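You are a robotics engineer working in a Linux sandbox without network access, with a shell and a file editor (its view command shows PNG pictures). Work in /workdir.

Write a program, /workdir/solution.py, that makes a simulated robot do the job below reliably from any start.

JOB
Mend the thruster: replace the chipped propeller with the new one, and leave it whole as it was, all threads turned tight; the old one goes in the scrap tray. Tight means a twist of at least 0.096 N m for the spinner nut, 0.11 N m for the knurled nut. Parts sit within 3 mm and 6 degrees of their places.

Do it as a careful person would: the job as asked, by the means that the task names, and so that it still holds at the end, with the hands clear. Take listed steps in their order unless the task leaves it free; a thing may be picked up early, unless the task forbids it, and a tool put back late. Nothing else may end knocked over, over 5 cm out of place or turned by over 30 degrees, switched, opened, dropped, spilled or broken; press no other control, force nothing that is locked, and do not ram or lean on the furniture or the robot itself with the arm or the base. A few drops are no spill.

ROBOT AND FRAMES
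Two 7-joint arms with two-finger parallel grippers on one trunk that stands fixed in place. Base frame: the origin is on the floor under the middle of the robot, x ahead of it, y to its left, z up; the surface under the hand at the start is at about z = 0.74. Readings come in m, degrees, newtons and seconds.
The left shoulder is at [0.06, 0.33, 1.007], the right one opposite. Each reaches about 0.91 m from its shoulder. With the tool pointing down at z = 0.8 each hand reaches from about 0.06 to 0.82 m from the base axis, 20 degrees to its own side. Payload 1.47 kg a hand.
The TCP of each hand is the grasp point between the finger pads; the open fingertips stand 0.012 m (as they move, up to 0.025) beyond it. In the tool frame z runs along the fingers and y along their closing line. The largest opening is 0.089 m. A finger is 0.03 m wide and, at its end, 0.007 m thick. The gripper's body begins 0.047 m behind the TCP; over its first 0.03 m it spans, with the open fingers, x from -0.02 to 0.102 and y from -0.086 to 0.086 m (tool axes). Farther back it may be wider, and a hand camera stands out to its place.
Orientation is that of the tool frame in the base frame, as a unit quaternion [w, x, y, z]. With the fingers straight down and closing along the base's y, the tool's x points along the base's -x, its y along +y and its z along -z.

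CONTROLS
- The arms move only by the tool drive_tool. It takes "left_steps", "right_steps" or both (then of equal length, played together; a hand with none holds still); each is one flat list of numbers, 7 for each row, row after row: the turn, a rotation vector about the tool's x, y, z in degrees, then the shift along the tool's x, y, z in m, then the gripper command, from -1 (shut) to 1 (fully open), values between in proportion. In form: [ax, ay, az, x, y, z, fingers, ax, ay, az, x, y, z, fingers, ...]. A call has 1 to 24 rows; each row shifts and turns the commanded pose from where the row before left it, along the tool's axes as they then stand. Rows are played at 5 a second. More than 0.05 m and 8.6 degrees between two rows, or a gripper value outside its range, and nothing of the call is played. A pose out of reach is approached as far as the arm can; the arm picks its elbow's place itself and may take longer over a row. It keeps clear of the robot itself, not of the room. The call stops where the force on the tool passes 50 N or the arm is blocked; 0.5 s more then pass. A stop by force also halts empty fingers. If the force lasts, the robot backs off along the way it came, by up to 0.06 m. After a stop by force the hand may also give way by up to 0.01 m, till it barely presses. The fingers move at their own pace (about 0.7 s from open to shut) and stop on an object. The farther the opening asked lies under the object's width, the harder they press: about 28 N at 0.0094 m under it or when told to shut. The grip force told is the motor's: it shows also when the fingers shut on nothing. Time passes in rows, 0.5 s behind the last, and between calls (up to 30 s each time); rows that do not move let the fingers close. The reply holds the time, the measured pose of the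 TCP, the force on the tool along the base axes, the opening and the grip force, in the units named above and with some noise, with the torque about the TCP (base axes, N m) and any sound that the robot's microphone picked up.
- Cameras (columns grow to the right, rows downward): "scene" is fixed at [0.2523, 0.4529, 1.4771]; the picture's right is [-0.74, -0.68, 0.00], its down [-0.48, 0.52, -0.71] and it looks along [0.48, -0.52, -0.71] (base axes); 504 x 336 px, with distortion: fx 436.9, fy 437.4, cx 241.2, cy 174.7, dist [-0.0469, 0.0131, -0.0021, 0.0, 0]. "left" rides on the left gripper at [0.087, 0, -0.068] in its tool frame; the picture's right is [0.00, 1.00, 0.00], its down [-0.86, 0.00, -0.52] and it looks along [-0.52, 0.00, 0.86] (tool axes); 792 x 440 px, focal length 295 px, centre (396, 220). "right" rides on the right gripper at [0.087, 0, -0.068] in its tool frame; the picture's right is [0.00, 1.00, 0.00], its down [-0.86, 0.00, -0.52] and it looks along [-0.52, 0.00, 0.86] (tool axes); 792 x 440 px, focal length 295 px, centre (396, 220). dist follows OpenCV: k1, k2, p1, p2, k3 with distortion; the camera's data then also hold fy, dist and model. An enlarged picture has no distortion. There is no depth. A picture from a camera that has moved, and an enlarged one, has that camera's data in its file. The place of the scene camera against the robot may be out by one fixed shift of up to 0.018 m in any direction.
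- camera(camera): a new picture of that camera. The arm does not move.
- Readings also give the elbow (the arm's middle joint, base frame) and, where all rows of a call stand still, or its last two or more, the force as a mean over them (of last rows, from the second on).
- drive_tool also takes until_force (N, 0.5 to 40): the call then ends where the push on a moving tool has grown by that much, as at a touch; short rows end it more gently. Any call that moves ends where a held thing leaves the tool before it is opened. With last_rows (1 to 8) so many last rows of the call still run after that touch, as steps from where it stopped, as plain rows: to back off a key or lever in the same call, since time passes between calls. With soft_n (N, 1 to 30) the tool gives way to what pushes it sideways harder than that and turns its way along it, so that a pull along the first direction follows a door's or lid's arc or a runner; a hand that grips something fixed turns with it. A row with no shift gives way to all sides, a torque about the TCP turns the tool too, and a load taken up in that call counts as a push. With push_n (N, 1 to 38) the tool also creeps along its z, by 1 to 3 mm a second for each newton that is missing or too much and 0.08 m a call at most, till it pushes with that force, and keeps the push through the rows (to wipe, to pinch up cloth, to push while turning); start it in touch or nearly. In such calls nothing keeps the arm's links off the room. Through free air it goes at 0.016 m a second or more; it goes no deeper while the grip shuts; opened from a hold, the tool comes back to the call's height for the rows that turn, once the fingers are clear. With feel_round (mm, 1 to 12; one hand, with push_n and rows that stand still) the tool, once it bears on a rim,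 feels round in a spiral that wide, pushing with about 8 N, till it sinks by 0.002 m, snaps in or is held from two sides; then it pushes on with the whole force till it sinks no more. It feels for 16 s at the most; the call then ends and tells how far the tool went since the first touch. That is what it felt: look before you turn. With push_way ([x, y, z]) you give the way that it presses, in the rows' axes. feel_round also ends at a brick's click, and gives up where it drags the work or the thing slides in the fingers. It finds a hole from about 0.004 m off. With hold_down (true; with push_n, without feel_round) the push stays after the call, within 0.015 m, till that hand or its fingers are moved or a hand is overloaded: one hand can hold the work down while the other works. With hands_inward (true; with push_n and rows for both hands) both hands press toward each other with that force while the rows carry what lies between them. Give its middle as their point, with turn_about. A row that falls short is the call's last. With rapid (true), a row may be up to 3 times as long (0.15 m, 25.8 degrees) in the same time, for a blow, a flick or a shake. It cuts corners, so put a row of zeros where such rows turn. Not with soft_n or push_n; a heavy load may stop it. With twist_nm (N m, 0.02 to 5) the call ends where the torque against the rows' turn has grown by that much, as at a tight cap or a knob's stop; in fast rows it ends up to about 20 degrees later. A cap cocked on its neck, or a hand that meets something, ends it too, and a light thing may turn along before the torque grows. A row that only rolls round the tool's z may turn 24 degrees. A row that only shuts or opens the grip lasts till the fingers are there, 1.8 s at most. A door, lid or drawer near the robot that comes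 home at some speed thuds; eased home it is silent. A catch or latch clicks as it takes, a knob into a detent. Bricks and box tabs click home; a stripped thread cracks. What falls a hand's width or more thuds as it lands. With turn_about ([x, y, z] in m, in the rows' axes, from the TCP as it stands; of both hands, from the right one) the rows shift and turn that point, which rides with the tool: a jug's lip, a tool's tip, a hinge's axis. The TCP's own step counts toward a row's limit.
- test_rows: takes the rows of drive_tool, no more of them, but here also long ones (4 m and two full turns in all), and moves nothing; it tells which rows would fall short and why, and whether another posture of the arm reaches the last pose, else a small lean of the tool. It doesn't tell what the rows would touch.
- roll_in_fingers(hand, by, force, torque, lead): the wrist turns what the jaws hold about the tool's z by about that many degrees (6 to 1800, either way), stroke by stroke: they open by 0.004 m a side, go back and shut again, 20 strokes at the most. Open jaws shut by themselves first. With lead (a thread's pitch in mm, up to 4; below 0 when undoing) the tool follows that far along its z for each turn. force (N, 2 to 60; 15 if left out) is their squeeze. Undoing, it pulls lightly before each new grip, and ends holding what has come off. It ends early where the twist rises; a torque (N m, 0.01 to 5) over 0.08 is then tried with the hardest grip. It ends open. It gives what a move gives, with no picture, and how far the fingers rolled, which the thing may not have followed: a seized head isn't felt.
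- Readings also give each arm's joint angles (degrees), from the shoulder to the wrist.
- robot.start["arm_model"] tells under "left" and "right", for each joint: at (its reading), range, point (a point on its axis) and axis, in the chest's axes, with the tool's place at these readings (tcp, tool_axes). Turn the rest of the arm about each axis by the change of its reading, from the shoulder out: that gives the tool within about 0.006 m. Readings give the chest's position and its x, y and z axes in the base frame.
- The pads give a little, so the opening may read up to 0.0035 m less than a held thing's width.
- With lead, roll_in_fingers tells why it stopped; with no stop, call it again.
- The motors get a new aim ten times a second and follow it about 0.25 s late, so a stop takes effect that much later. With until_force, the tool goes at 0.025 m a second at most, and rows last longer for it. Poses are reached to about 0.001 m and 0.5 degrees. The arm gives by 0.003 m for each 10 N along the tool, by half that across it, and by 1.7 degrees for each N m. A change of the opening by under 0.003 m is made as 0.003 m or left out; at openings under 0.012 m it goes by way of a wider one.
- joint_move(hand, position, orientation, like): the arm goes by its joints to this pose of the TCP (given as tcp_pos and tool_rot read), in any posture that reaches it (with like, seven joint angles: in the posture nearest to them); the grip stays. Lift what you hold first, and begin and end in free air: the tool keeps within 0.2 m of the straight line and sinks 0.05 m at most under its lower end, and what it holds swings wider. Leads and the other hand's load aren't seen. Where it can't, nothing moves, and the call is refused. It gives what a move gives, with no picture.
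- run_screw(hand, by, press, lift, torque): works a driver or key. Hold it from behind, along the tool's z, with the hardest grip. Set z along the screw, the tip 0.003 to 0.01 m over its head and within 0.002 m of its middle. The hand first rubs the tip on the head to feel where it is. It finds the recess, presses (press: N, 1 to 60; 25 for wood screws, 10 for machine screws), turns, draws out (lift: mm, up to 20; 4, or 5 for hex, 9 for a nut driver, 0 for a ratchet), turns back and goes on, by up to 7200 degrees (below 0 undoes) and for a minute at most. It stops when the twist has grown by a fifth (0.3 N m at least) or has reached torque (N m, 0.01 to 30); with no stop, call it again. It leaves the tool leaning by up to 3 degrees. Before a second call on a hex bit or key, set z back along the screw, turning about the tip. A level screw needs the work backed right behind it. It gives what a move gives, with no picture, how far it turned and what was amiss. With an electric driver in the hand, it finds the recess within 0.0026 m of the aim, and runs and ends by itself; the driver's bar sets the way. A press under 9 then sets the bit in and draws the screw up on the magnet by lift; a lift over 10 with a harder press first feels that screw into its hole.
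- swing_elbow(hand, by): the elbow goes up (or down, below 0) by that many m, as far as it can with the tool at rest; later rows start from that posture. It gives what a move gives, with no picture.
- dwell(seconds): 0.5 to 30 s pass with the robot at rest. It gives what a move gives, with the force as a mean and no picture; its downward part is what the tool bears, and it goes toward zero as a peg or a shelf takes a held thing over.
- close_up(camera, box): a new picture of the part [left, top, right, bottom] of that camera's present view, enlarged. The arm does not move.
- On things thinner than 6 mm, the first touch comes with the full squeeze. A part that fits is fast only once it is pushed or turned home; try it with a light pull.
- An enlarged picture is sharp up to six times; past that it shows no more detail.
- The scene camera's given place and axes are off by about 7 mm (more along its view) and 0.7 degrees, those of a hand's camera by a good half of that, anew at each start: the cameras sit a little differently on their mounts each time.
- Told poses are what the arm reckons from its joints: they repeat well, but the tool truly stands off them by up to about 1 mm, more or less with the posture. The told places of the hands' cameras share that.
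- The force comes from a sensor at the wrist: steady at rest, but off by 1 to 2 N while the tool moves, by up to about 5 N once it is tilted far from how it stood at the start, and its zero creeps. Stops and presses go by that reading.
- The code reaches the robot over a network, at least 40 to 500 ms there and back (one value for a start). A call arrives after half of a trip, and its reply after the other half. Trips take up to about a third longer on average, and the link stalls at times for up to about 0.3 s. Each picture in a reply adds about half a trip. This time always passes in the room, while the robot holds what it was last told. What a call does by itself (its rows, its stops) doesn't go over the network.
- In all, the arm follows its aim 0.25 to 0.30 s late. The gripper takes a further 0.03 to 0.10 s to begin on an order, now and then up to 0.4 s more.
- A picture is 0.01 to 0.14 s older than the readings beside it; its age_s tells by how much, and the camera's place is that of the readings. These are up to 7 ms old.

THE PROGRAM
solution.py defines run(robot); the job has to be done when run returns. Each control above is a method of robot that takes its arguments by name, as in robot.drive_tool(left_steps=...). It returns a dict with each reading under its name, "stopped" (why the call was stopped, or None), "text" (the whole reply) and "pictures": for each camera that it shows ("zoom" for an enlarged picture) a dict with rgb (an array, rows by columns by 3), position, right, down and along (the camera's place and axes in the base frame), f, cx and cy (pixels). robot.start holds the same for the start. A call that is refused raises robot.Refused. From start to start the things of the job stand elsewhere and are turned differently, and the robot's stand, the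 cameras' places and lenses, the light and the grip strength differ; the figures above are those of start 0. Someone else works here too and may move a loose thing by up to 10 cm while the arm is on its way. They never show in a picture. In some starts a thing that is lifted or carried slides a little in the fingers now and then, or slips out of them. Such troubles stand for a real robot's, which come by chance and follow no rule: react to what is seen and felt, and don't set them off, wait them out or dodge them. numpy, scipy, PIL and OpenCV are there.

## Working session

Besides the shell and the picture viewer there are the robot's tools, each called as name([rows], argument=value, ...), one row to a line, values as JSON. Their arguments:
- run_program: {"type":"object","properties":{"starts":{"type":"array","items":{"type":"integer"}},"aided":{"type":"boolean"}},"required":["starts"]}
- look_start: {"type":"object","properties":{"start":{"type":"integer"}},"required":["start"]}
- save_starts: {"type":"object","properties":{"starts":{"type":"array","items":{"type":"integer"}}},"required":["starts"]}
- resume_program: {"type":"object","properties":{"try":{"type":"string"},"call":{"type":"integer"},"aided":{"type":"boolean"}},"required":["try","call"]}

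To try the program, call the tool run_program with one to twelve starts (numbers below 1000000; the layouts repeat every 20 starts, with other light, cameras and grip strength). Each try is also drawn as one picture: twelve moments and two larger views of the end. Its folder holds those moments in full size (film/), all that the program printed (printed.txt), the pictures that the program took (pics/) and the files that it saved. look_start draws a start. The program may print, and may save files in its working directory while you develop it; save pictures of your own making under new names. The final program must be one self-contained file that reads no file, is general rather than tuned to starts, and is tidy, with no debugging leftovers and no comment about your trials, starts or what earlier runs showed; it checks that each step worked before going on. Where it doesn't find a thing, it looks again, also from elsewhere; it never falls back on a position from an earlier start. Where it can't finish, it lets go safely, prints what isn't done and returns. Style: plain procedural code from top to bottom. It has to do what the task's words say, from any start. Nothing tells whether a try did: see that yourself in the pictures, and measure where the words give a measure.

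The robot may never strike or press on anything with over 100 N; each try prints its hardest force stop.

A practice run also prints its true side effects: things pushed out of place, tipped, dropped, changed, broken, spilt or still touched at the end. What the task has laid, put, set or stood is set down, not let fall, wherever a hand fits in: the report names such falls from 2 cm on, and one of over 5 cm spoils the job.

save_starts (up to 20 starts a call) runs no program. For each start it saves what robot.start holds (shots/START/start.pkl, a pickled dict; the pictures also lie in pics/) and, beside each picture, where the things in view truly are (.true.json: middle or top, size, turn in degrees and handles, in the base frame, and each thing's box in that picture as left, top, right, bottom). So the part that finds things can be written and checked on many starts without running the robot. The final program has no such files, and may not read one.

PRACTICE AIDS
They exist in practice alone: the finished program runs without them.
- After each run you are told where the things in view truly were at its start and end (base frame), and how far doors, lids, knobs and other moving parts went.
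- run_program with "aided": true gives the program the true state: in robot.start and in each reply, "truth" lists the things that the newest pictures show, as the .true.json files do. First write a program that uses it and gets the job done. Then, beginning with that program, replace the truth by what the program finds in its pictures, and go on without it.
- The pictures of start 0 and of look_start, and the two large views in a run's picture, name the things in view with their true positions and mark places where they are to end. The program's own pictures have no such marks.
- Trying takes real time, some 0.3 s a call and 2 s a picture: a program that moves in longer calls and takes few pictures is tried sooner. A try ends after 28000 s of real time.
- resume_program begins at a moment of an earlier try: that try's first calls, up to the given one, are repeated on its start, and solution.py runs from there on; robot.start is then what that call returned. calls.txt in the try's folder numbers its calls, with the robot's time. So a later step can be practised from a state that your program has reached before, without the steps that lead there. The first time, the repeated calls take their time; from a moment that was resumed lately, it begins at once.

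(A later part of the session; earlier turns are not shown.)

View /tmp/m_scene.png

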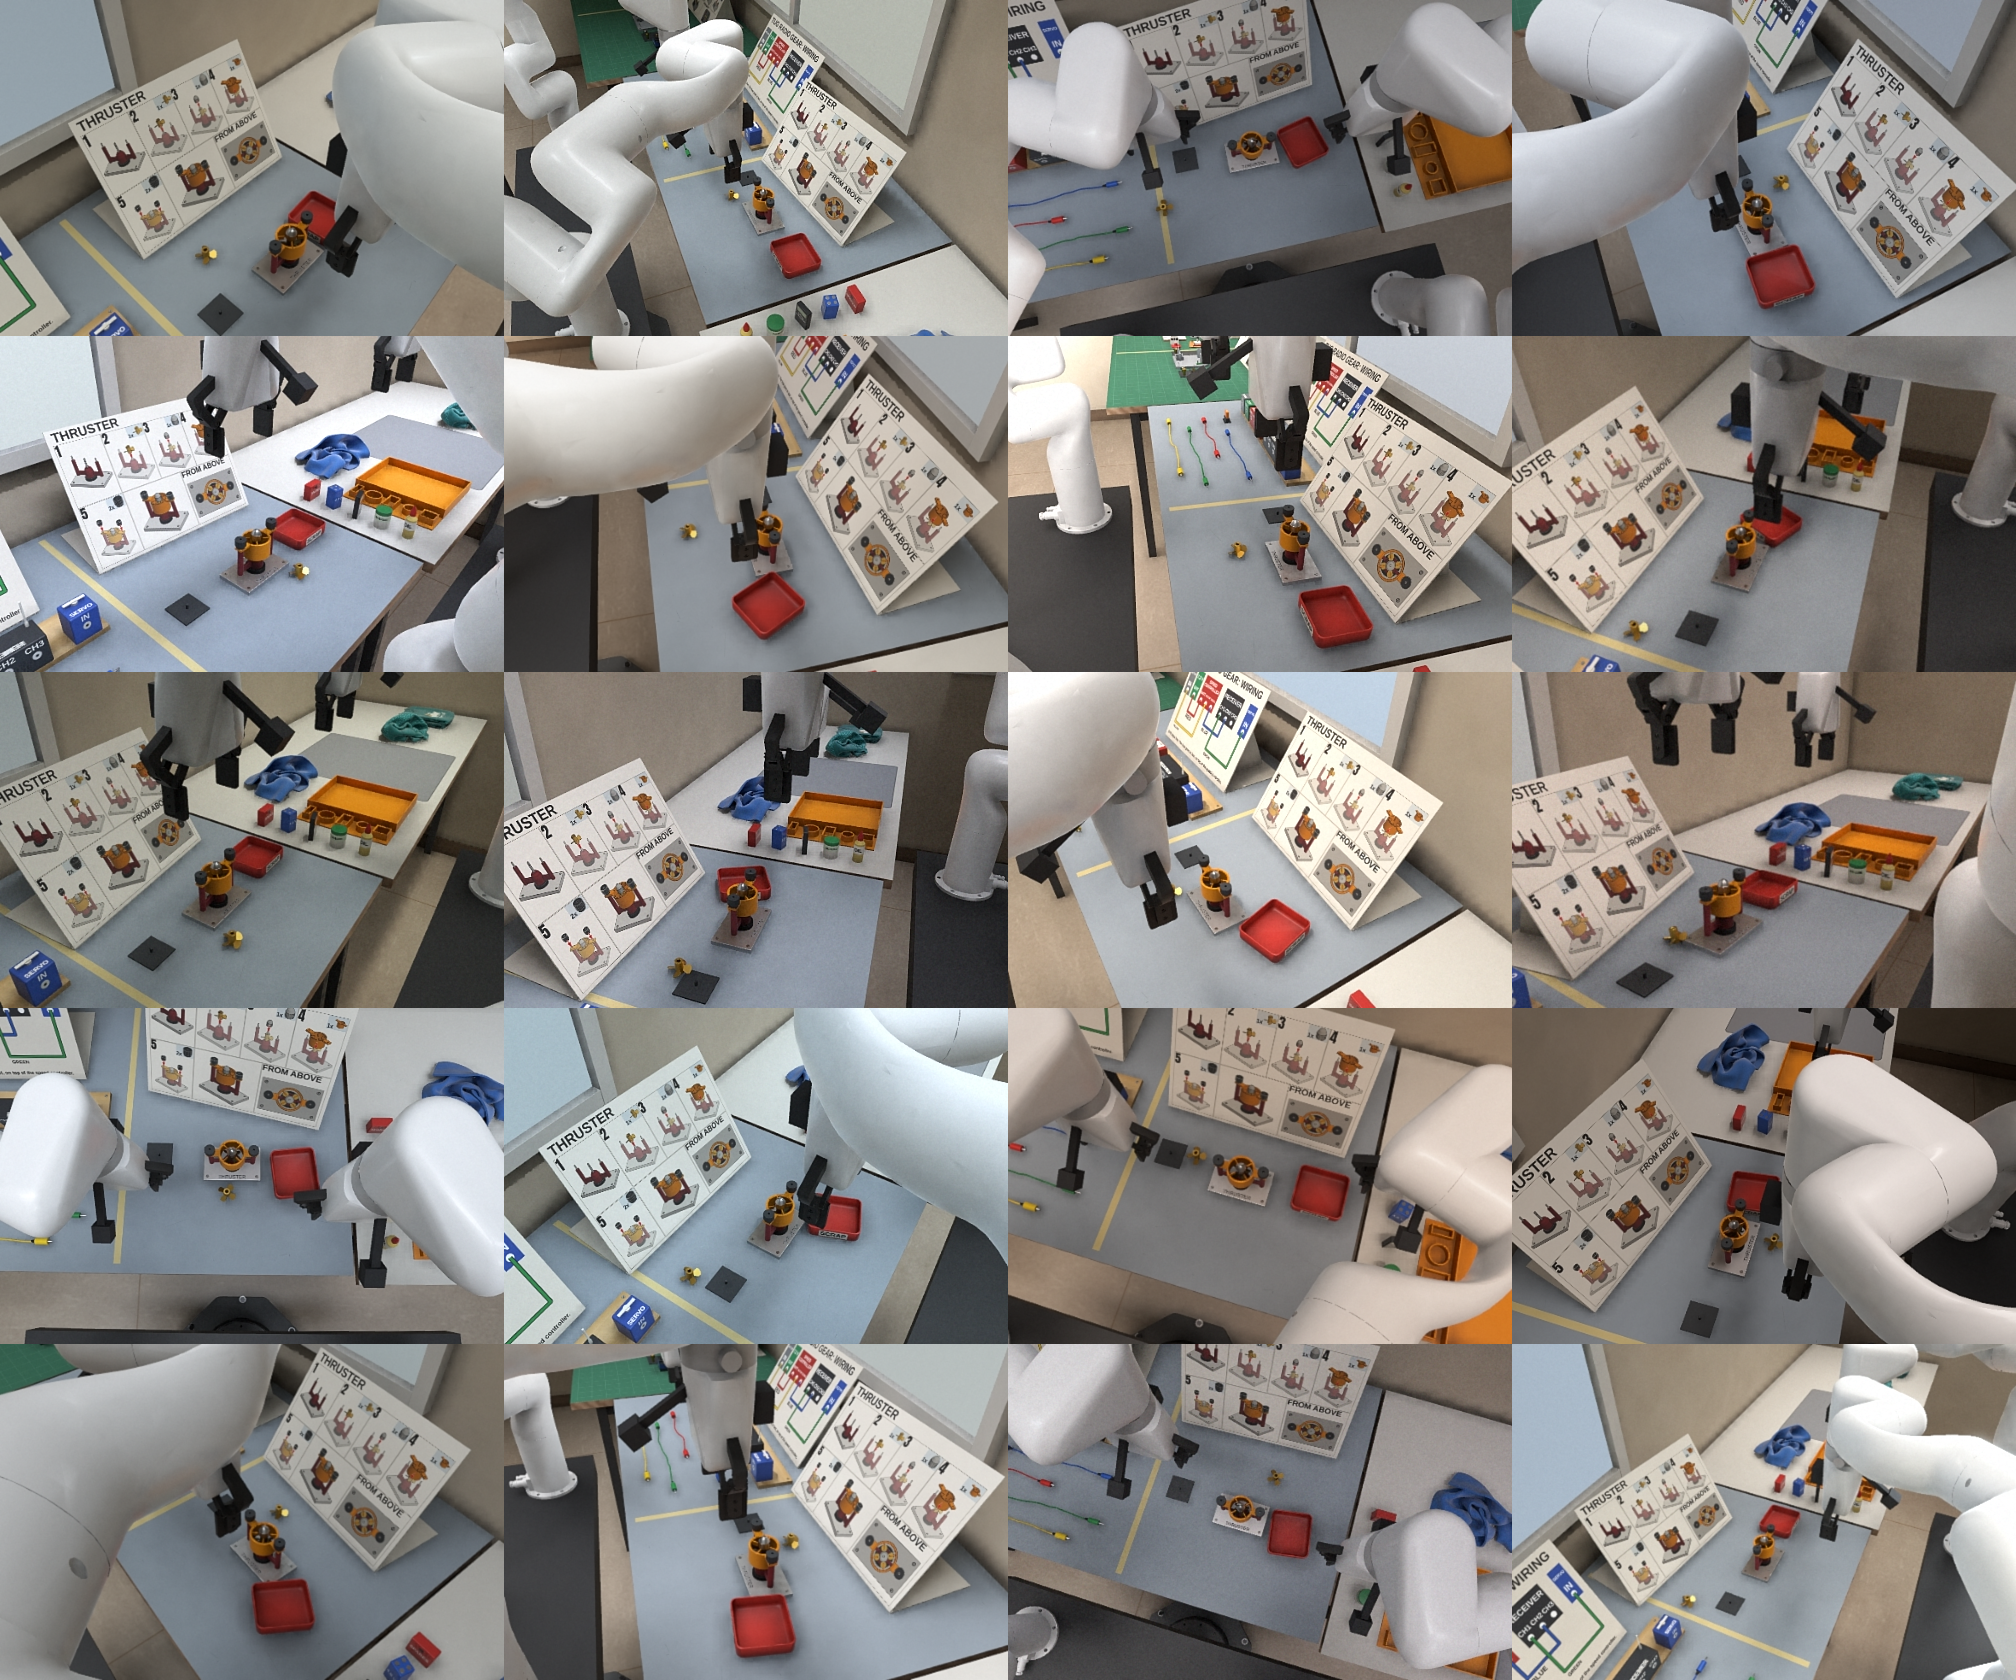

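View /tmp/m_left.png

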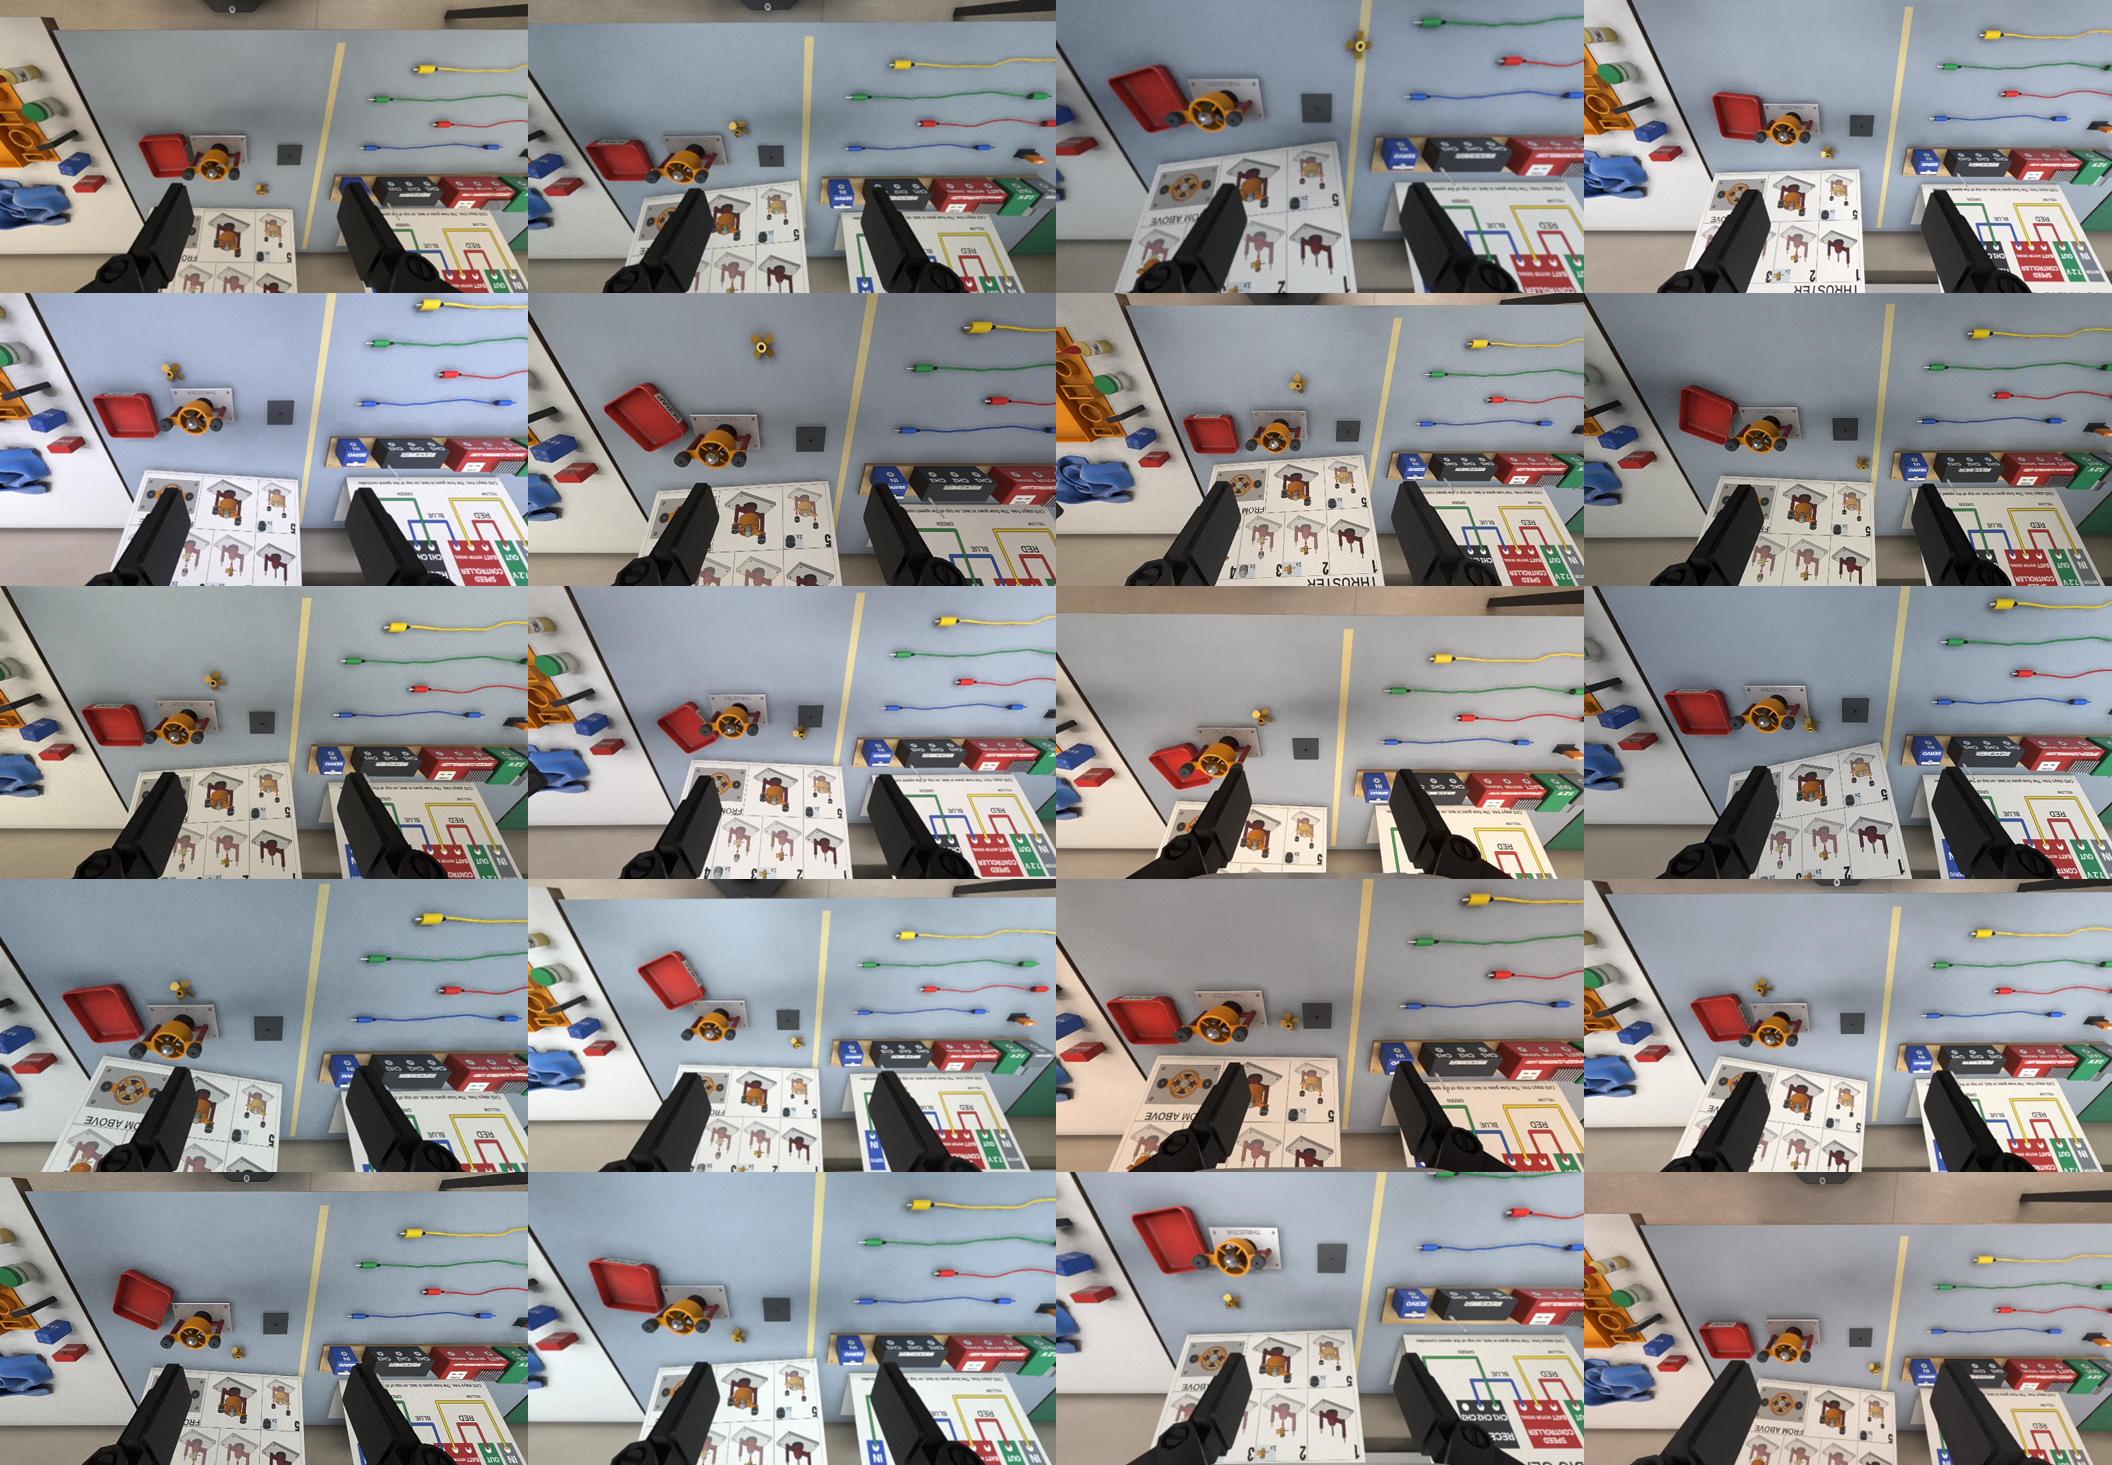

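```bash
cd /workdir; mkdir -p dev; cat > dev/base.py <<'E'
import numpy as np, cv2, pickle
from scipy.spatial.transform import Rotation as Rot
from PIL import Image
S={}
def quat2R(q): return Rot.from_quat([q[1],q[2],q[3],q[0]]).as_matrix()
def R2quat(R):
    q=Rot.from_matrix(R).as_quat(); return [q[3],q[0],q[1],q[2]]
DOWN=np.diag([-1.,1,-1])
def down(yaw=0,pitch=0):
    return Rot.from_euler('z',yaw,degrees=True).as_matrix()@Rot.from_euler('y',pitch,degrees=True).as_matrix()@DOWN
def note(r):
    S['r']=r; return r
def pose(h):
    r=S['r']; return np.array(r[h+'_tcp_pos']),quat2R(r[h+'_tool_rot'])
def rows_to(p0,R0,p1,R1,g,step=0.04,ang=8):
    rv=Rot.from_matrix(R0.T@R1).as_rotvec()
    n=int(max(1,np.ceil(np.linalg.norm(p1-p0)/step),np.ceil(np.degrees(np.linalg.norm(rv))/ang)))
    out=[];R=R0
    for i in range(n):
        out.append(list(np.degrees(rv/n))+list(R.T@(p1-p0)/n)+[g])
        R=R@Rot.from_rotvec(rv/n).as_matrix()
    return out
def drive(h,rows,**k):
    for i in range(0,len(rows),24):
        r=note(S['robot'].drive_tool(**{h+'_steps':[float(x) for row in rows[i:i+24] for x in row]},**k))
        if r['stopped']: break
    return r
def move(h,p,R,g,step=0.04,ang=8,**k):
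    p0,R0=pose(h)
    return drive(h,rows_to(p0,R0,np.array(p,float),R,g,step,ang),**k)
def proj(c,P):
    d=np.array(P,float)-c['position']
    z=d@np.array(c['along'])
    return np.stack([c['cx']+c['f']*(d@np.array(c['right']))/z,c['cy']+c['f']*(d@np.array(c['down']))/z],-1)
def gw(w): return float(np.clip(w/0.089*2-1,-1,1))
def show(h,tag=''):
    r=S['r'];p,R=pose(h)
    print(tag,'t',r['time_s'],'p',p,'rv',np.round(Rot.from_matrix(R@DOWN.T).as_rotvec(degrees=True),1),'F',r[h+'_ft_force'],'M',r[h+'_moment'],'w',r[h+'_gripper_width'],r[h+'_gripper_force'],'q',r[h+'_joint angles'],'stop',r['stopped'])
def hcam(h):
    p,R=pose(h)
    return dict(position=p+R@[0.087,0,-0.068],right=R@[0,1,0],down=R@[-0.8555,0,-0.5178],along=R@[-0.5178,0,0.8555],f=295.4,cx=396,cy=220)
def zoom(h,P,half,name=None):
    u,v=proj(hcam(h),P)
    hw=half*1.8
    u=np.clip(u,hw,792-hw);v=np.clip(v,half,440-half)
    r=S['robot'].close_up(camera=h,box=[int(u-hw),int(v-half),int(u+hw),int(v+half)])
    c=r['pictures']['zoom']
    if name: pickle.dump((c,S['r'][h+'_tcp_pos'],S['r'][h+'_tool_rot']),open(name+'.pkl','wb'))
    return c
E
cat dev/base.py > solution.py; cat >> solution.py <<'E'
def run(robot):
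    S['robot']=robot; note(robot.start)
    T={t['name']:t for t in robot.start['truth']}
    C=np.array(T['propeller nozzle']['centre']); N=np.array(T['new propeller']['centre'])
    r=move('right',[0.35,-0.35,1.1],down(),1); print(r['text']); print(r.keys(), r['pictures'].keys())
    h='left'
    move(h,[0.5,0.03,1.05],down(0,-35),1); show(h)
    r=robot.camera(camera=h); print(r['text'], r.keys())
    r=robot.close_up(camera=h,box=[200,60,600,282]); print(r['text'], {k:v for k,v in r['pictures']['zoom'].items() if k!='rgb'}, r['pictures']['zoom']['rgb'].shape)
    r=robot.close_up(camera=h,box=[300,100,400,300]); print(r['text'], {k:v for k,v in r['pictures']['zoom'].items() if k!='rgb'}, r['pictures']['zoom']['rgb'].shape)
    move(h,C+[0,0,0.09],down(),1); show(h)
    zoom(h,C,70)
    move(h,C+[0.087,0,0.09],down(),1); show(h)
    zoom(h,C,70)
    move(h,C+[-0.05,0,0.04],down(0,-35),1); show(h)
    zoom(h,C+[0,0,-0.01],90)
    move(h,C+[-0.05,0,0.1],down(0,0),1); show(h)
    move(h,[N[0],N[1],0.9],down(),1); show(h)
    move(h,[N[0],N[1],0.8],down(),1); show(h)
    zoom(h,N,45)
    move(h,[N[0]-0.03,N[1],0.79],down(0,-30),1); show(h)
    zoom(h,N,45)
    move(h,[N[0]-0.03,N[1],0.82],down(0,0),1); show(h)
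    move(h,[0.535,0.18,0.8],down(0,0),1); show(h)
    zoom(h,[0.535,0.18,0.745],70)
    move(h,[0.535+0.05,0.18,0.8],down(0,0),1); show(h)
    zoom(h,[0.535,0.18,0.745],70)
E
```

```text
(no output)
```

run_program(starts=[0], aided=true)

```text
start 0: the program ran to its end; ended at 26 s after 22 calls; force stops 0; side effects: none; picture: runs/002_start0/film.png
truly, at the start (base frame, m): new propeller middle [0.664, 0.131, 0.753], turned -85.0 degrees; propeller nozzle middle [0.535, 0.03, 0.808], turned -90.0 degrees; spinner nut middle [0.535, 0.03, 0.834], turned -90.0 degrees; knurled nut middle [0.535, 0.076, 0.836], turned -90.0 degrees; knurled nut middle [0.535, -0.016, 0.836], turned -90.0 degrees; chipped propeller middle [0.535, 0.03, 0.809], turned -90.0 degrees; scrap top [0.547, -0.093, 0.744], turned -176.0 degrees; shaft oiler middle [0.355, -0.312, 0.781], turned -97.0 degrees; scrap tray middle [0.547, -0.093, 0.755], turned -176.0 degrees; grease pot middle [0.423, -0.313, 0.763], turned -83.0 degrees; cell tester middle [0.491, -0.313, 0.772], turned -76.0 degrees; green plug middle [0.411, 0.381, 0.746], turned -179.0 degrees; receiver battery middle [0.559, -0.313, 0.768], turned -104.0 degrees; blue plug middle [0.531, 0.391, 0.746], turned -179.0 degrees
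truly, at the end (base frame, m): new propeller middle [0.664, 0.131, 0.753], turned -85.0 degrees; propeller nozzle middle [0.535, 0.03, 0.808], turned -90.0 degrees; spinner nut middle [0.535, 0.03, 0.834], turned -90.0 degrees; knurled nut middle [0.535, 0.076, 0.836], turned -90.0 degrees; knurled nut middle [0.535, -0.016, 0.836], turned -90.0 degrees; chipped propeller middle [0.535, 0.03, 0.809], turned -90.0 degrees; scrap top [0.547, -0.093, 0.744], turned -176.0 degrees; scrap tray middle [0.547, -0.093, 0.755], turned -176.0 degrees; leaflet middle [0.839, 0.009, 0.873], turned -92.0 degrees; shaft oiler middle [0.355, -0.312, 0.781], turned -97.0 degrees; grease pot middle [0.423, -0.313, 0.763], turned -83.0 degrees; cell tester middle [0.491, -0.313, 0.772], turned -76.0 degrees; receiver battery middle [0.559, -0.313, 0.768], turned -104.0 degrees; pond caddy middle [0.445, -0.512, 0.755], turned -90.0 degrees; spares case middle [0.627, -0.312, 0.763], turned -90.0 degrees
tures']) dict_keys([])
 t 3.9 p [0.5    0.0298 1.0502] rv [  0.5 -34.7   0. ] F [-0.2, -0.2, 0.5] M [0.03, 0.01, 0.01] w 0.0889 0.1 q [59.4, -7.8, -17.3, 121.7, -36.8, 44.7, -116.4] stop None
taken dict_keys(['stopped', 'text', 'taken', 'truth', 'pictures'])
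1.98 times; it has an f, cx and cy of its own {'position': array([0.3901, 0.0294, 1.0556]), 'right': array([-0.0022,  1.    ,  0.0052]), 'down': array([ 0.4051, -0.0038,  0.9143]), 'along': array([ 0.9143,  0.0041, -0.4051]), 'f': 584.9, 'cx': 388.1, 'cy': 317.0, 'age_s': 0.027} (440, 792, 3)
2.20 times; it has an f, cx and cy of its own {'position': array([0.3901, 0.0294, 1.0556]), 'right': array([-0.0021,  1.    ,  0.005 ]), 'down': array([ 0.4048, -0.0037,  0.9144]), 'along': array([ 0.9144,  0.0039, -0.4048]), 'f': 649.8, 'cx': 497.2, 'cy': 264.0, 'age_s': 0.024} (440, 792, 3)
 t 7.1 p [0.5355 0.0285 0.8984] rv [-0.5 -0.2 -0.1] F [-0.2, 0.0, 0.0] M [0.0, -0.02, -0.01] w 0.0889 0.1 q [50.4, 22.3, -20.8, 101.0, 9.6, 57.9, -154.2] stop None
 t 8.6 p [0.6217 0.0302 0.8984] rv [-0.1  0.3 -0.2] F [-0.3, -0.3, 0.2] M [0.04, -0.04, -0.01] w 0.0889 0.0 q [41.0, 37.9, -18.6, 76.8, 12.4, 67.5, -158.9] stop None
 t 11.3 p [0.4866 0.0301 0.846 ] rv [  0.2 -35.5   0.2] F [0.0, 0.1, 0.0] M [-0.01, -0.01, -0.02] w 0.0889 0.0 q [95.8, 19.3, -59.9, 136.3, -44.9, 8.9, -95.2] stop None
 t 13.2 p [0.4841 0.0293 0.9084] rv [-0.1  0.3 -0.2] F [-0.6, 0.1, -0.2] M [-0.04, -0.05, -0.02] w 0.0889 0.1 q [63.2, 14.8, -30.2, 110.6, 9.1, 57.1, -151.4] stop None
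 t 15.9 p [0.664  0.1314 0.9013] rv [ 0.1 -0.2  0.5] F [-0.1, 0.0, 0.0] M [0.01, 0.0, -0.01] w 0.0889 0.1 q [39.4, 39.7, -30.8, 77.0, 20.4, 68.7, -172.5] stop None
 t 17.4 p [0.6635 0.1308 0.7998] rv [ 0.1  0.  -0.2] F [-0.1, 0.1, -0.2] M [-0.02, -0.01, -0.01] w 0.0889 0.0 q [35.2, 45.3, -23.0, 82.8, 19.4, 55.9, -172.7] stop None
 t 19.9 p [0.6334 0.1315 0.7889] rv [ -0.1 -29.9   0.1] F [-0.1, 0.0, -0.1] M [0.0, -0.01, -0.01] w 0.0889 0.0 q [44.9, 32.9, -24.5, 121.2, 0.5, 1.2, -153.3] stop None
 t 21.8 p [0.6345 0.1307 0.8195] rv [ 0.2 -0.1  0.1] F [-0.1, 0.0, 0.0] M [0.0, -0.01, 0.0] w 0.0889 0.0 q [27.2, 36.1, -9.8, 92.0, 7.0, 52.5, -165.0] stop None
 t 23.8 p [0.5365 0.1805 0.8014] rv [-0.1  0.2 -0.3] F [-0.1, 0.0, 0.0] M [0.01, 0.0, -0.01] w 0.0889 0.1 q [26.6, 19.9, -9.5, 121.2, 5.4, 39.4, -166.9] stop None
 t 26.1 p [0.5837 0.1808 0.7992] rv [-0.1 -0.2  0.1] F [0.0, 0.1, 0.1] M [-0.01, 0.0, 0.0] w 0.0889 0.0 q [26.3, 27.2, -11.2, 110.6, 7.5, 42.7, -169.1] stop None
```

```bash
cd /workdir; ls runs/002_start0 runs/002_start0/pics; cat runs/002_start0/printed.txt | head -40; cat runs/002_start0/calls.txt | cut -c1-200
```

```text
runs/002_start0:
calls.txt
film
film.png
pics
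printed.txt
solution.py

runs/002_start0/pics:
000_left.json
000_left.png
000_right.json
000_right.png
000_scene.json
000_scene.png
003_left.json
003_left.png
004_zoom.json
004_zoom.png
005_zoom.json
005_zoom.png
008_zoom.json
008_zoom.png
010_zoom.json
010_zoom.png
012_zoom.json
012_zoom.png
017_zoom.json
017_zoom.png
020_zoom.json
020_zoom.png
023_zoom.json
023_zoom.png
026_zoom.json
026_zoom.png
time_s: 2.2
left_tcp_pos: [0.3671, 0.1365, 1.0776]
left_tool_rot: [0.001, 0.0, 1.0, 0.0]
left_ft_force: [-0.1, 0.0, 0.0]
left_moment: [-0.01, -0.02, 0.0]
left_gripper_width: 0.0889
left_gripper_force: 0.0
left_joint angles: [63.7, -25.2, -24.7, 120.6, -10.4, 82.7, -137.6]
left_elbow: [0.0429, 0.413, 1.292]
right_tcp_pos: [0.3497, -0.3501, 1.1003]
right_tool_rot: [0.0, 0.001, 1.0, 0.0]
right_ft_force: [-0.1, 0.3, 0.0]
right_moment: [-0.05, -0.01, -0.01]
right_gripper_width: 0.0889
right_gripper_force: 0.0
right_joint angles: [35.5, -41.4, -25.0, 126.1, -16.2, 92.4, -164.5]
right_elbow: [-0.0559, -0.44, 1.258]
right joints allow a turn about the tool's z of: [360.0, -80.0]
chest position: [-0.0, 0.0001, 1.007]
chest axes: [[1.0, -0.0001, 0.0], [0.0001, 1.0, 0.0], [0.0, 0.0, 1.0]]
dict_keys(['stopped', 'text', 'time_s', 'left_tcp_pos', 'left_tool_rot', 'left_ft_force', 'left_moment', 'left_gripper_width', 'left_gripper_force', 'left_joint angles', 'left_elbow', 'right_tcp_pos', 'right_tool_rot', 'right_ft_force', 'right_moment', 'right_gripper_width', 'right_gripper_force', 'right_joint angles', 'right_elbow', "right joints allow a turn about the tool's z of", 'chest position', 'chest axes', 'truth', 'pictures']) dict_keys([])
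 t 3.9 p [0.5    0.0298 1.0502] rv [  0.5 -34.7   0. ] F [-0.2, -0.2, 0.5] M [0.03, 0.01, 0.01] w 0.0889 0.1 q [59.4, -7.8, -17.3, 121.7, -36.8, 44.7, -116.4] stop None
taken dict_keys(['stopped', 'text', 'taken', 'truth', 'pictures'])
1.98 times; it has an f, cx and cy of its own {'position': array([0.3901, 0.0294, 1.0556]), 'right': array([-0.0022,  1.    ,  0.0052]), 'down': array([ 0.4051, -0.0038,  0.9143]), 'along': array([ 0.9143,  0.0041, -0.4051]), 'f': 584.9, 'cx': 388.1, 'cy': 317.0, 'age_s': 0.027} (440, 792, 3)
2.20 times; it has an f, cx and cy of its own {'position': array([0.3901, 0.0294, 1.0556]), 'right': array([-0.0021,  1.    ,  0.005 ]), 'down': array([ 0.4048, -0.0037,  0.9144]), 'along': array([ 0.9144,  0.0039, -0.4048]), 'f': 649.8, 'cx': 497.2, 'cy': 264.0, 'age_s': 0.024} (440, 792, 3)
 t 7.1 p [0.5355 0.0285 0.8984] rv [-0.5 -0.2 -0.1] F [-0.2, 0.0, 0.0] M [0.0, -0.02, -0.01] w 0.0889 0.1 q [50.4, 22.3, -20.8, 101.0, 9.6, 57.9, -154.2] stop None
 t 8.6 p [0.6217 0.0302 0.8984] rv [-0.1  0.3 -0.2] F [-0.3, -0.3, 0.2] M [0.04, -0.04, -0.01] w 0.0889 0.0 q [41.0, 37.9, -18.6, 76.8, 12.4, 67.5, -158.9] stop None
 t 11.3 p [0.4866 0.0301 0.846 ] rv [  0.2 -35.5   0.2] F [0.0, 0.1, 0.0] M [-0.01, -0.01, -0.02] w 0.0889 0.0 q [95.8, 19.3, -59.9, 136.3, -44.9, 8.9, -95.2] stop None
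 t 13.2 p [0.4841 0.0293 0.9084] rv [-0.1  0.3 -0.2] F [-0.6, 0.1, -0.2] M [-0.04, -0.05, -0.02] w 0.0889 0.1 q [63.2, 14.8, -30.2, 110.6, 9.1, 57.1, -151.4] stop None
 t 15.9 p [0.664  0.1314 0.9013] rv [ 0.1 -0.2  0.5] F [-0.1, 0.0, 0.0] M [0.01, 0.0, -0.01] w 0.0889 0.1 q [39.4, 39.7, -30.8, 77.0, 20.4, 68.7, -172.5] stop None
 t 17.4 p [0.6635 0.1308 0.7998] rv [ 0.1  0.  -0.2] F [-0.1, 0.1, -0.2] M [-0.02, -0.01, -0.01] w 0.0889 0.0 q [35.2, 45.3, -23.0, 82.8, 19.4, 55.9, -172.7] stop None
 t 19.9 p [0.6334 0.1315 0.7889] rv [ -0.1 -29.9   0.1] F [-0.1, 0.0, -0.1] M [0.0, -0.01, -0.01] w 0.0889 0.0 q [44.9, 32.9, -24.5, 121.2, 0.5, 1.2, -153.3] stop None
 t 21.8 p [0.6345 0.1307 0.8195] rv [ 0.2 -0.1  0.1] F [-0.1, 0.0, 0.0] M [0.0, -0.01, 0.0] w 0.0889 0.0 q [27.2, 36.1, -9.8, 92.0, 7.0, 52.5, -165.0] stop None
 t 23.8 p [0.5365 0.1805 0.8014] rv [-0.1  0.2 -0.3] F [-0.1, 0.0, 0.0] M [0.01, 0.0, -0.01] w 0.0889 0.1 q [26.6, 19.9, -9.5, 121.2, 5.4, 39.4, -166.9] stop None
 t 26.1 p [0.5837 0.1808 0.7992] rv [-0.1 -0.2  0.1] F [0.0, 0.1, 0.1] M [-0.01, 0.0, 0.0] w 0.0889 0.0 q [26.3, 27.2, -11.2, 110.6, 7.5, 42.7, -169.1] stop None
1 2.2 s drive_tool
2 3.9 s drive_tool
3 4.0 s camera
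4 4.3 s close_up
5 4.5 s close_up
6 7.1 s drive_tool
7 7.2 s close_up
8 8.6 s drive_tool
9 8.8 s close_up
10 11.3 s drive_tool
11 11.5 s close_up
12 13.2 s drive_tool
13 15.9 s drive_tool
14 17.4 s drive_tool
15 17.5 s close_up
16 19.9 s drive_tool
17 20.0 s close_up
18 21.8 s drive_tool
19 23.8 s drive_tool
20 24.0 s close_up
21 26.1 s drive_tool
22 26.2 s close_up
```

```bash
cd /workdir; cat > dev/mont.py <<'E'
import sys
from PIL import Image, ImageDraw
out,cols=sys.argv[1],int(sys.argv[2]); fs=sys.argv[3:]
sc=1.0
if fs[0].startswith('s='): sc=float(fs[0][2:]); fs=fs[1:]
ims=[Image.open(f).convert('RGB') for f in fs]
w=int(max(i.size[0] for i in ims)*sc);h=int(max(i.size[1] for i in ims)*sc)
M=Image.new('RGB',(w*cols,h*((len(ims)+cols-1)//cols)))
for k,(im,f) in enumerate(zip(ims,fs)):
    im=im.resize((int(im.size[0]*sc),int(im.size[1]*sc)),Image.LANCZOS)
    ImageDraw.Draw(im).text((3,3),'/'.join(f.split('/')[-3:]),fill=(255,0,255))
    M.paste(im,(k%cols*w,k//cols*h))
M.save(out)
E
P=runs/002_start0/pics; python3 dev/mont.py /tmp/m.png 2 $P/003_left.png $P/004_zoom.png $P/008_zoom.png $P/010_zoom.png $P/012_zoom.png $P/017_zoom.png $P/020_zoom.png $P/023_zoom.png
```

```text
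(no output)
```

View /tmp/m.png

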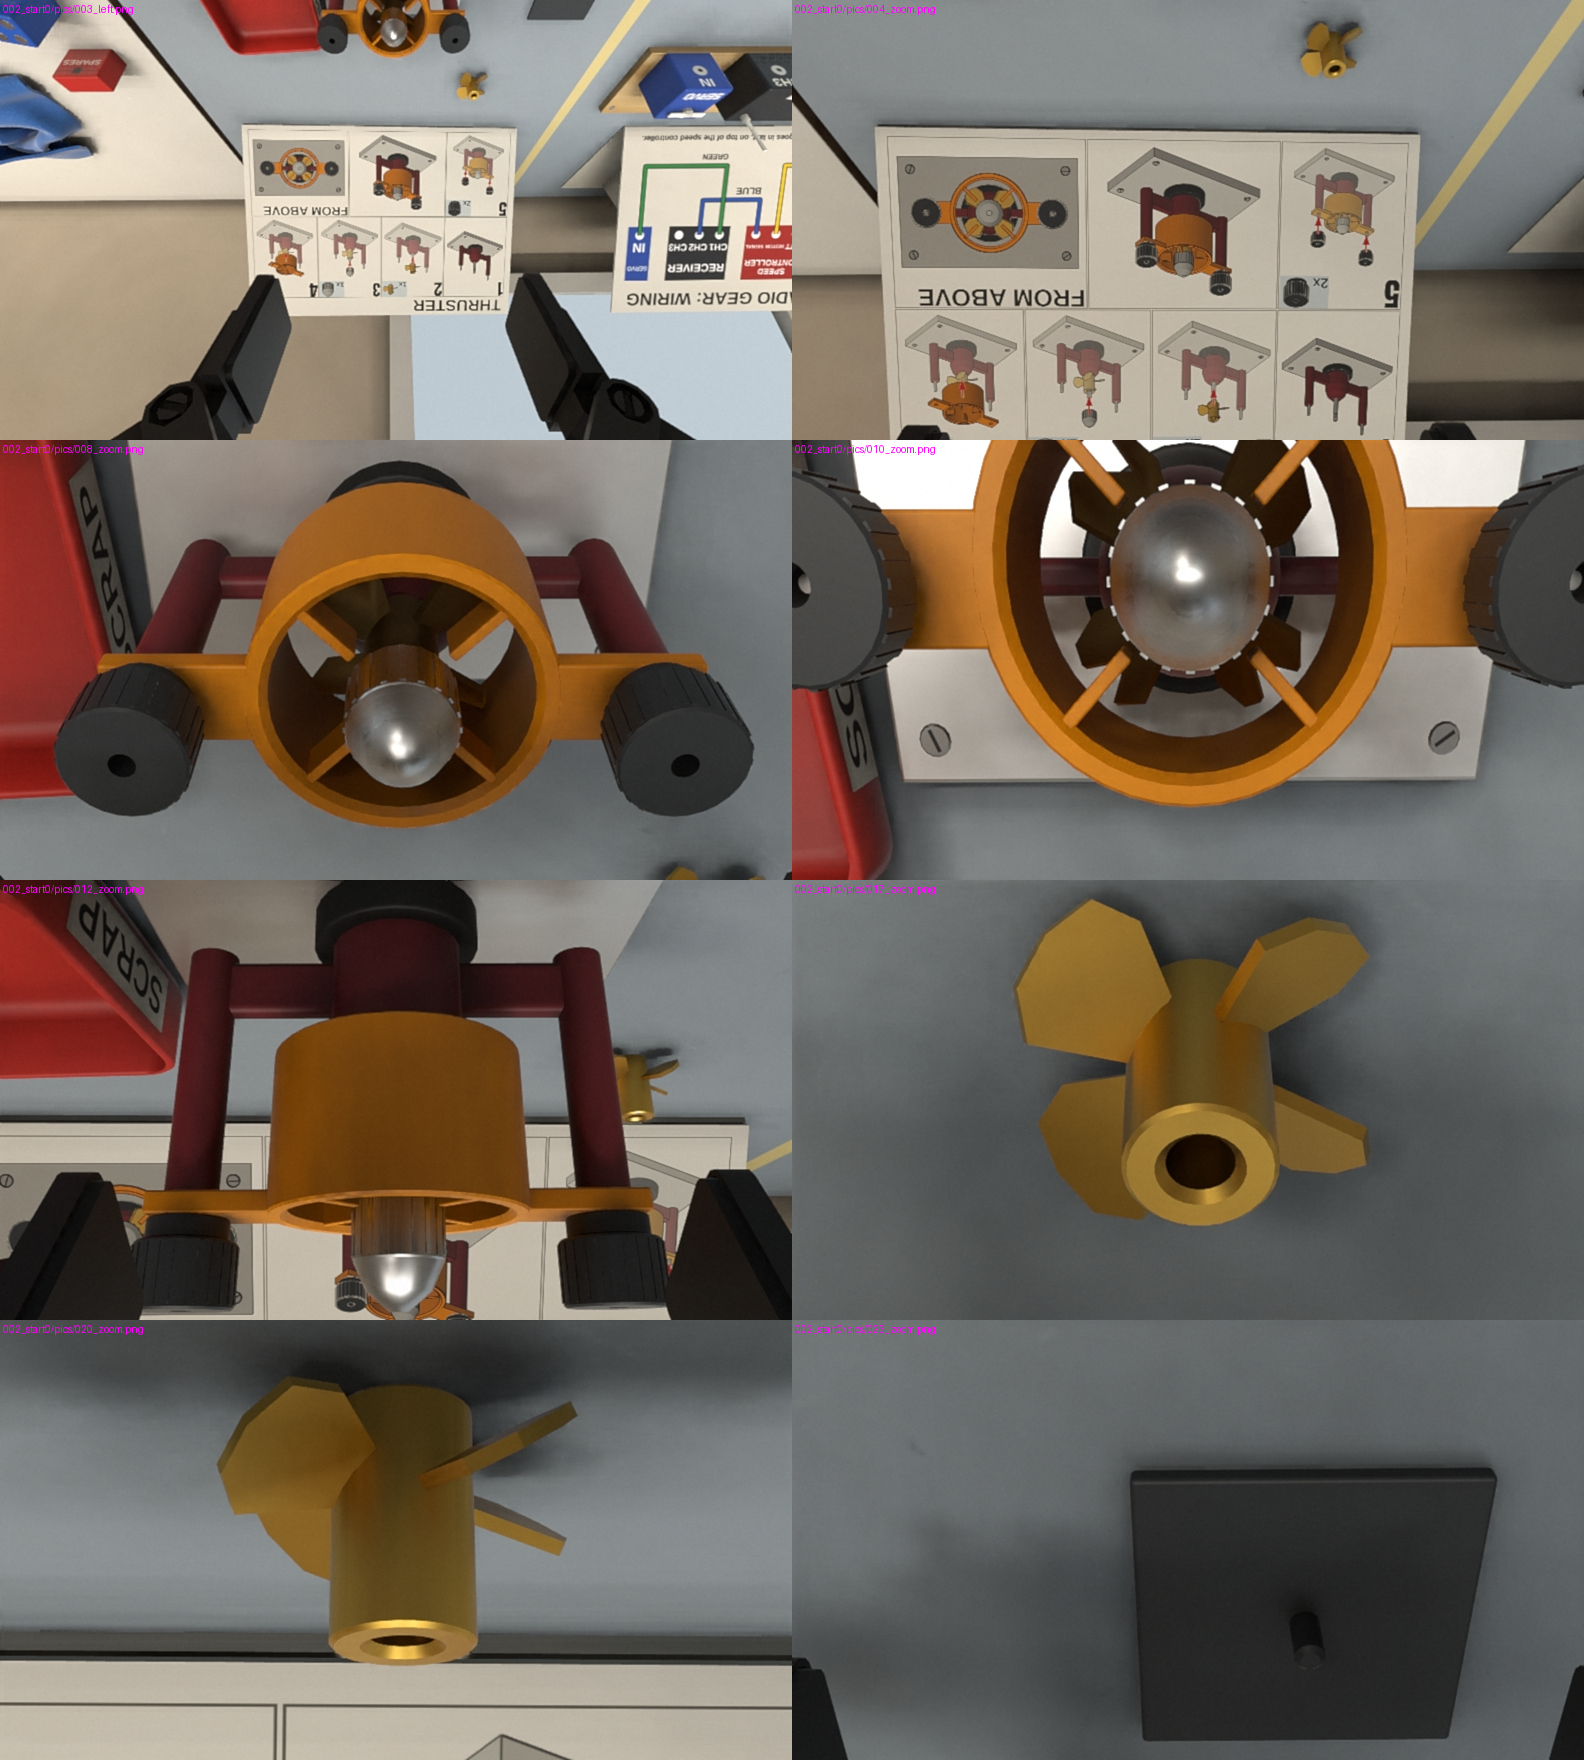

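```bash
cd /workdir; cat dev/base.py > solution.py; cat >> solution.py <<'E'
def txt(r): 
    print('   >>',' | '.join(l for l in r['text'].split('\n') if not l.startswith(('left_','right_','chest','time_s'))))
def run(robot):
    S['robot']=robot; note(robot.start)
    T={t['name']:t for t in robot.start['truth']}
    C=np.array(T['propeller nozzle']['centre']); N=np.array(T['new propeller']['centre'])
    r=move('left',[0.35,0.35,1.1],down(),1)
    h='right'
    move(h,[0.6,0.0,1.0],down(0,-25),1); show(h)
    zoom(h,[0.86,0.07,0.93],70);zoom(h,[0.86,-0.06,0.93],70);zoom(h,[0.81,0.07,0.81],70);zoom(h,[0.81,-0.06,0.81],70)
    P=np.array([0.40,0.0,0.80])
    move(h,[0.40,0,1.0],down(),1)
    move(h,P,down(),1); show(h)
    for i in range(2):
        note(robot.dwell(seconds=0.5)); show(h,'dw')
    for i in range(3):
        move(h,P,down(),1); show(h,'corr')
    for i in range(6):
        drive(h,[[0,0,0,0.0003,0,0,1]]); show(h,'small')
    for w in [0.089,0.075,0.06,0.045,0.03,0.02,0.012,0.0]:
        move(h,[0.40,0,0.775],down(),gw(w)); drive(h,[[0,0,0,0,0,0,gw(w)]]); show(h,w)
        if w in(0.089,0.03,0.012,0): zoom(h,pose(h)[0]+[0,0,-0.015],100)
        r=drive(h,[[0,0,0,0,0,0.002,gw(w)]]*15,until_force=3); show(h,'touch')
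    txt(r)
    move(h,[0.40,0,0.92],down(),gw(0.04))
    K=np.array([C[0],C[1]-0.046,0.92])
    move(h,K,down(),gw(0.04));move(h,K,down(),gw(0.04))
    K[2]=0.857
    move(h,K,down(),gw(0.036));move(h,K,down(),gw(0.036)); show(h)
    zoom(h,K+[0,0,-0.02],80)
    r=note(robot.roll_in_fingers(hand=h,by=-360,lead=-1,force=30)); show(h,'roll'); txt(r); print(r.keys())
    zoom(h,K+[0,0,-0.02],80); print([t for t in robot.camera(camera=h)['truth'] if 'knurled' in t['name']])
    r=note(robot.roll_in_fingers(hand=h,by=-360,lead=-1,force=30)); show(h,'roll'); txt(r)
    zoom(h,K+[0,0,-0.02],80); print([t for t in robot.camera(camera=h)['truth'] if 'knurled' in t['name']])
E
```

```text
(no output)
```

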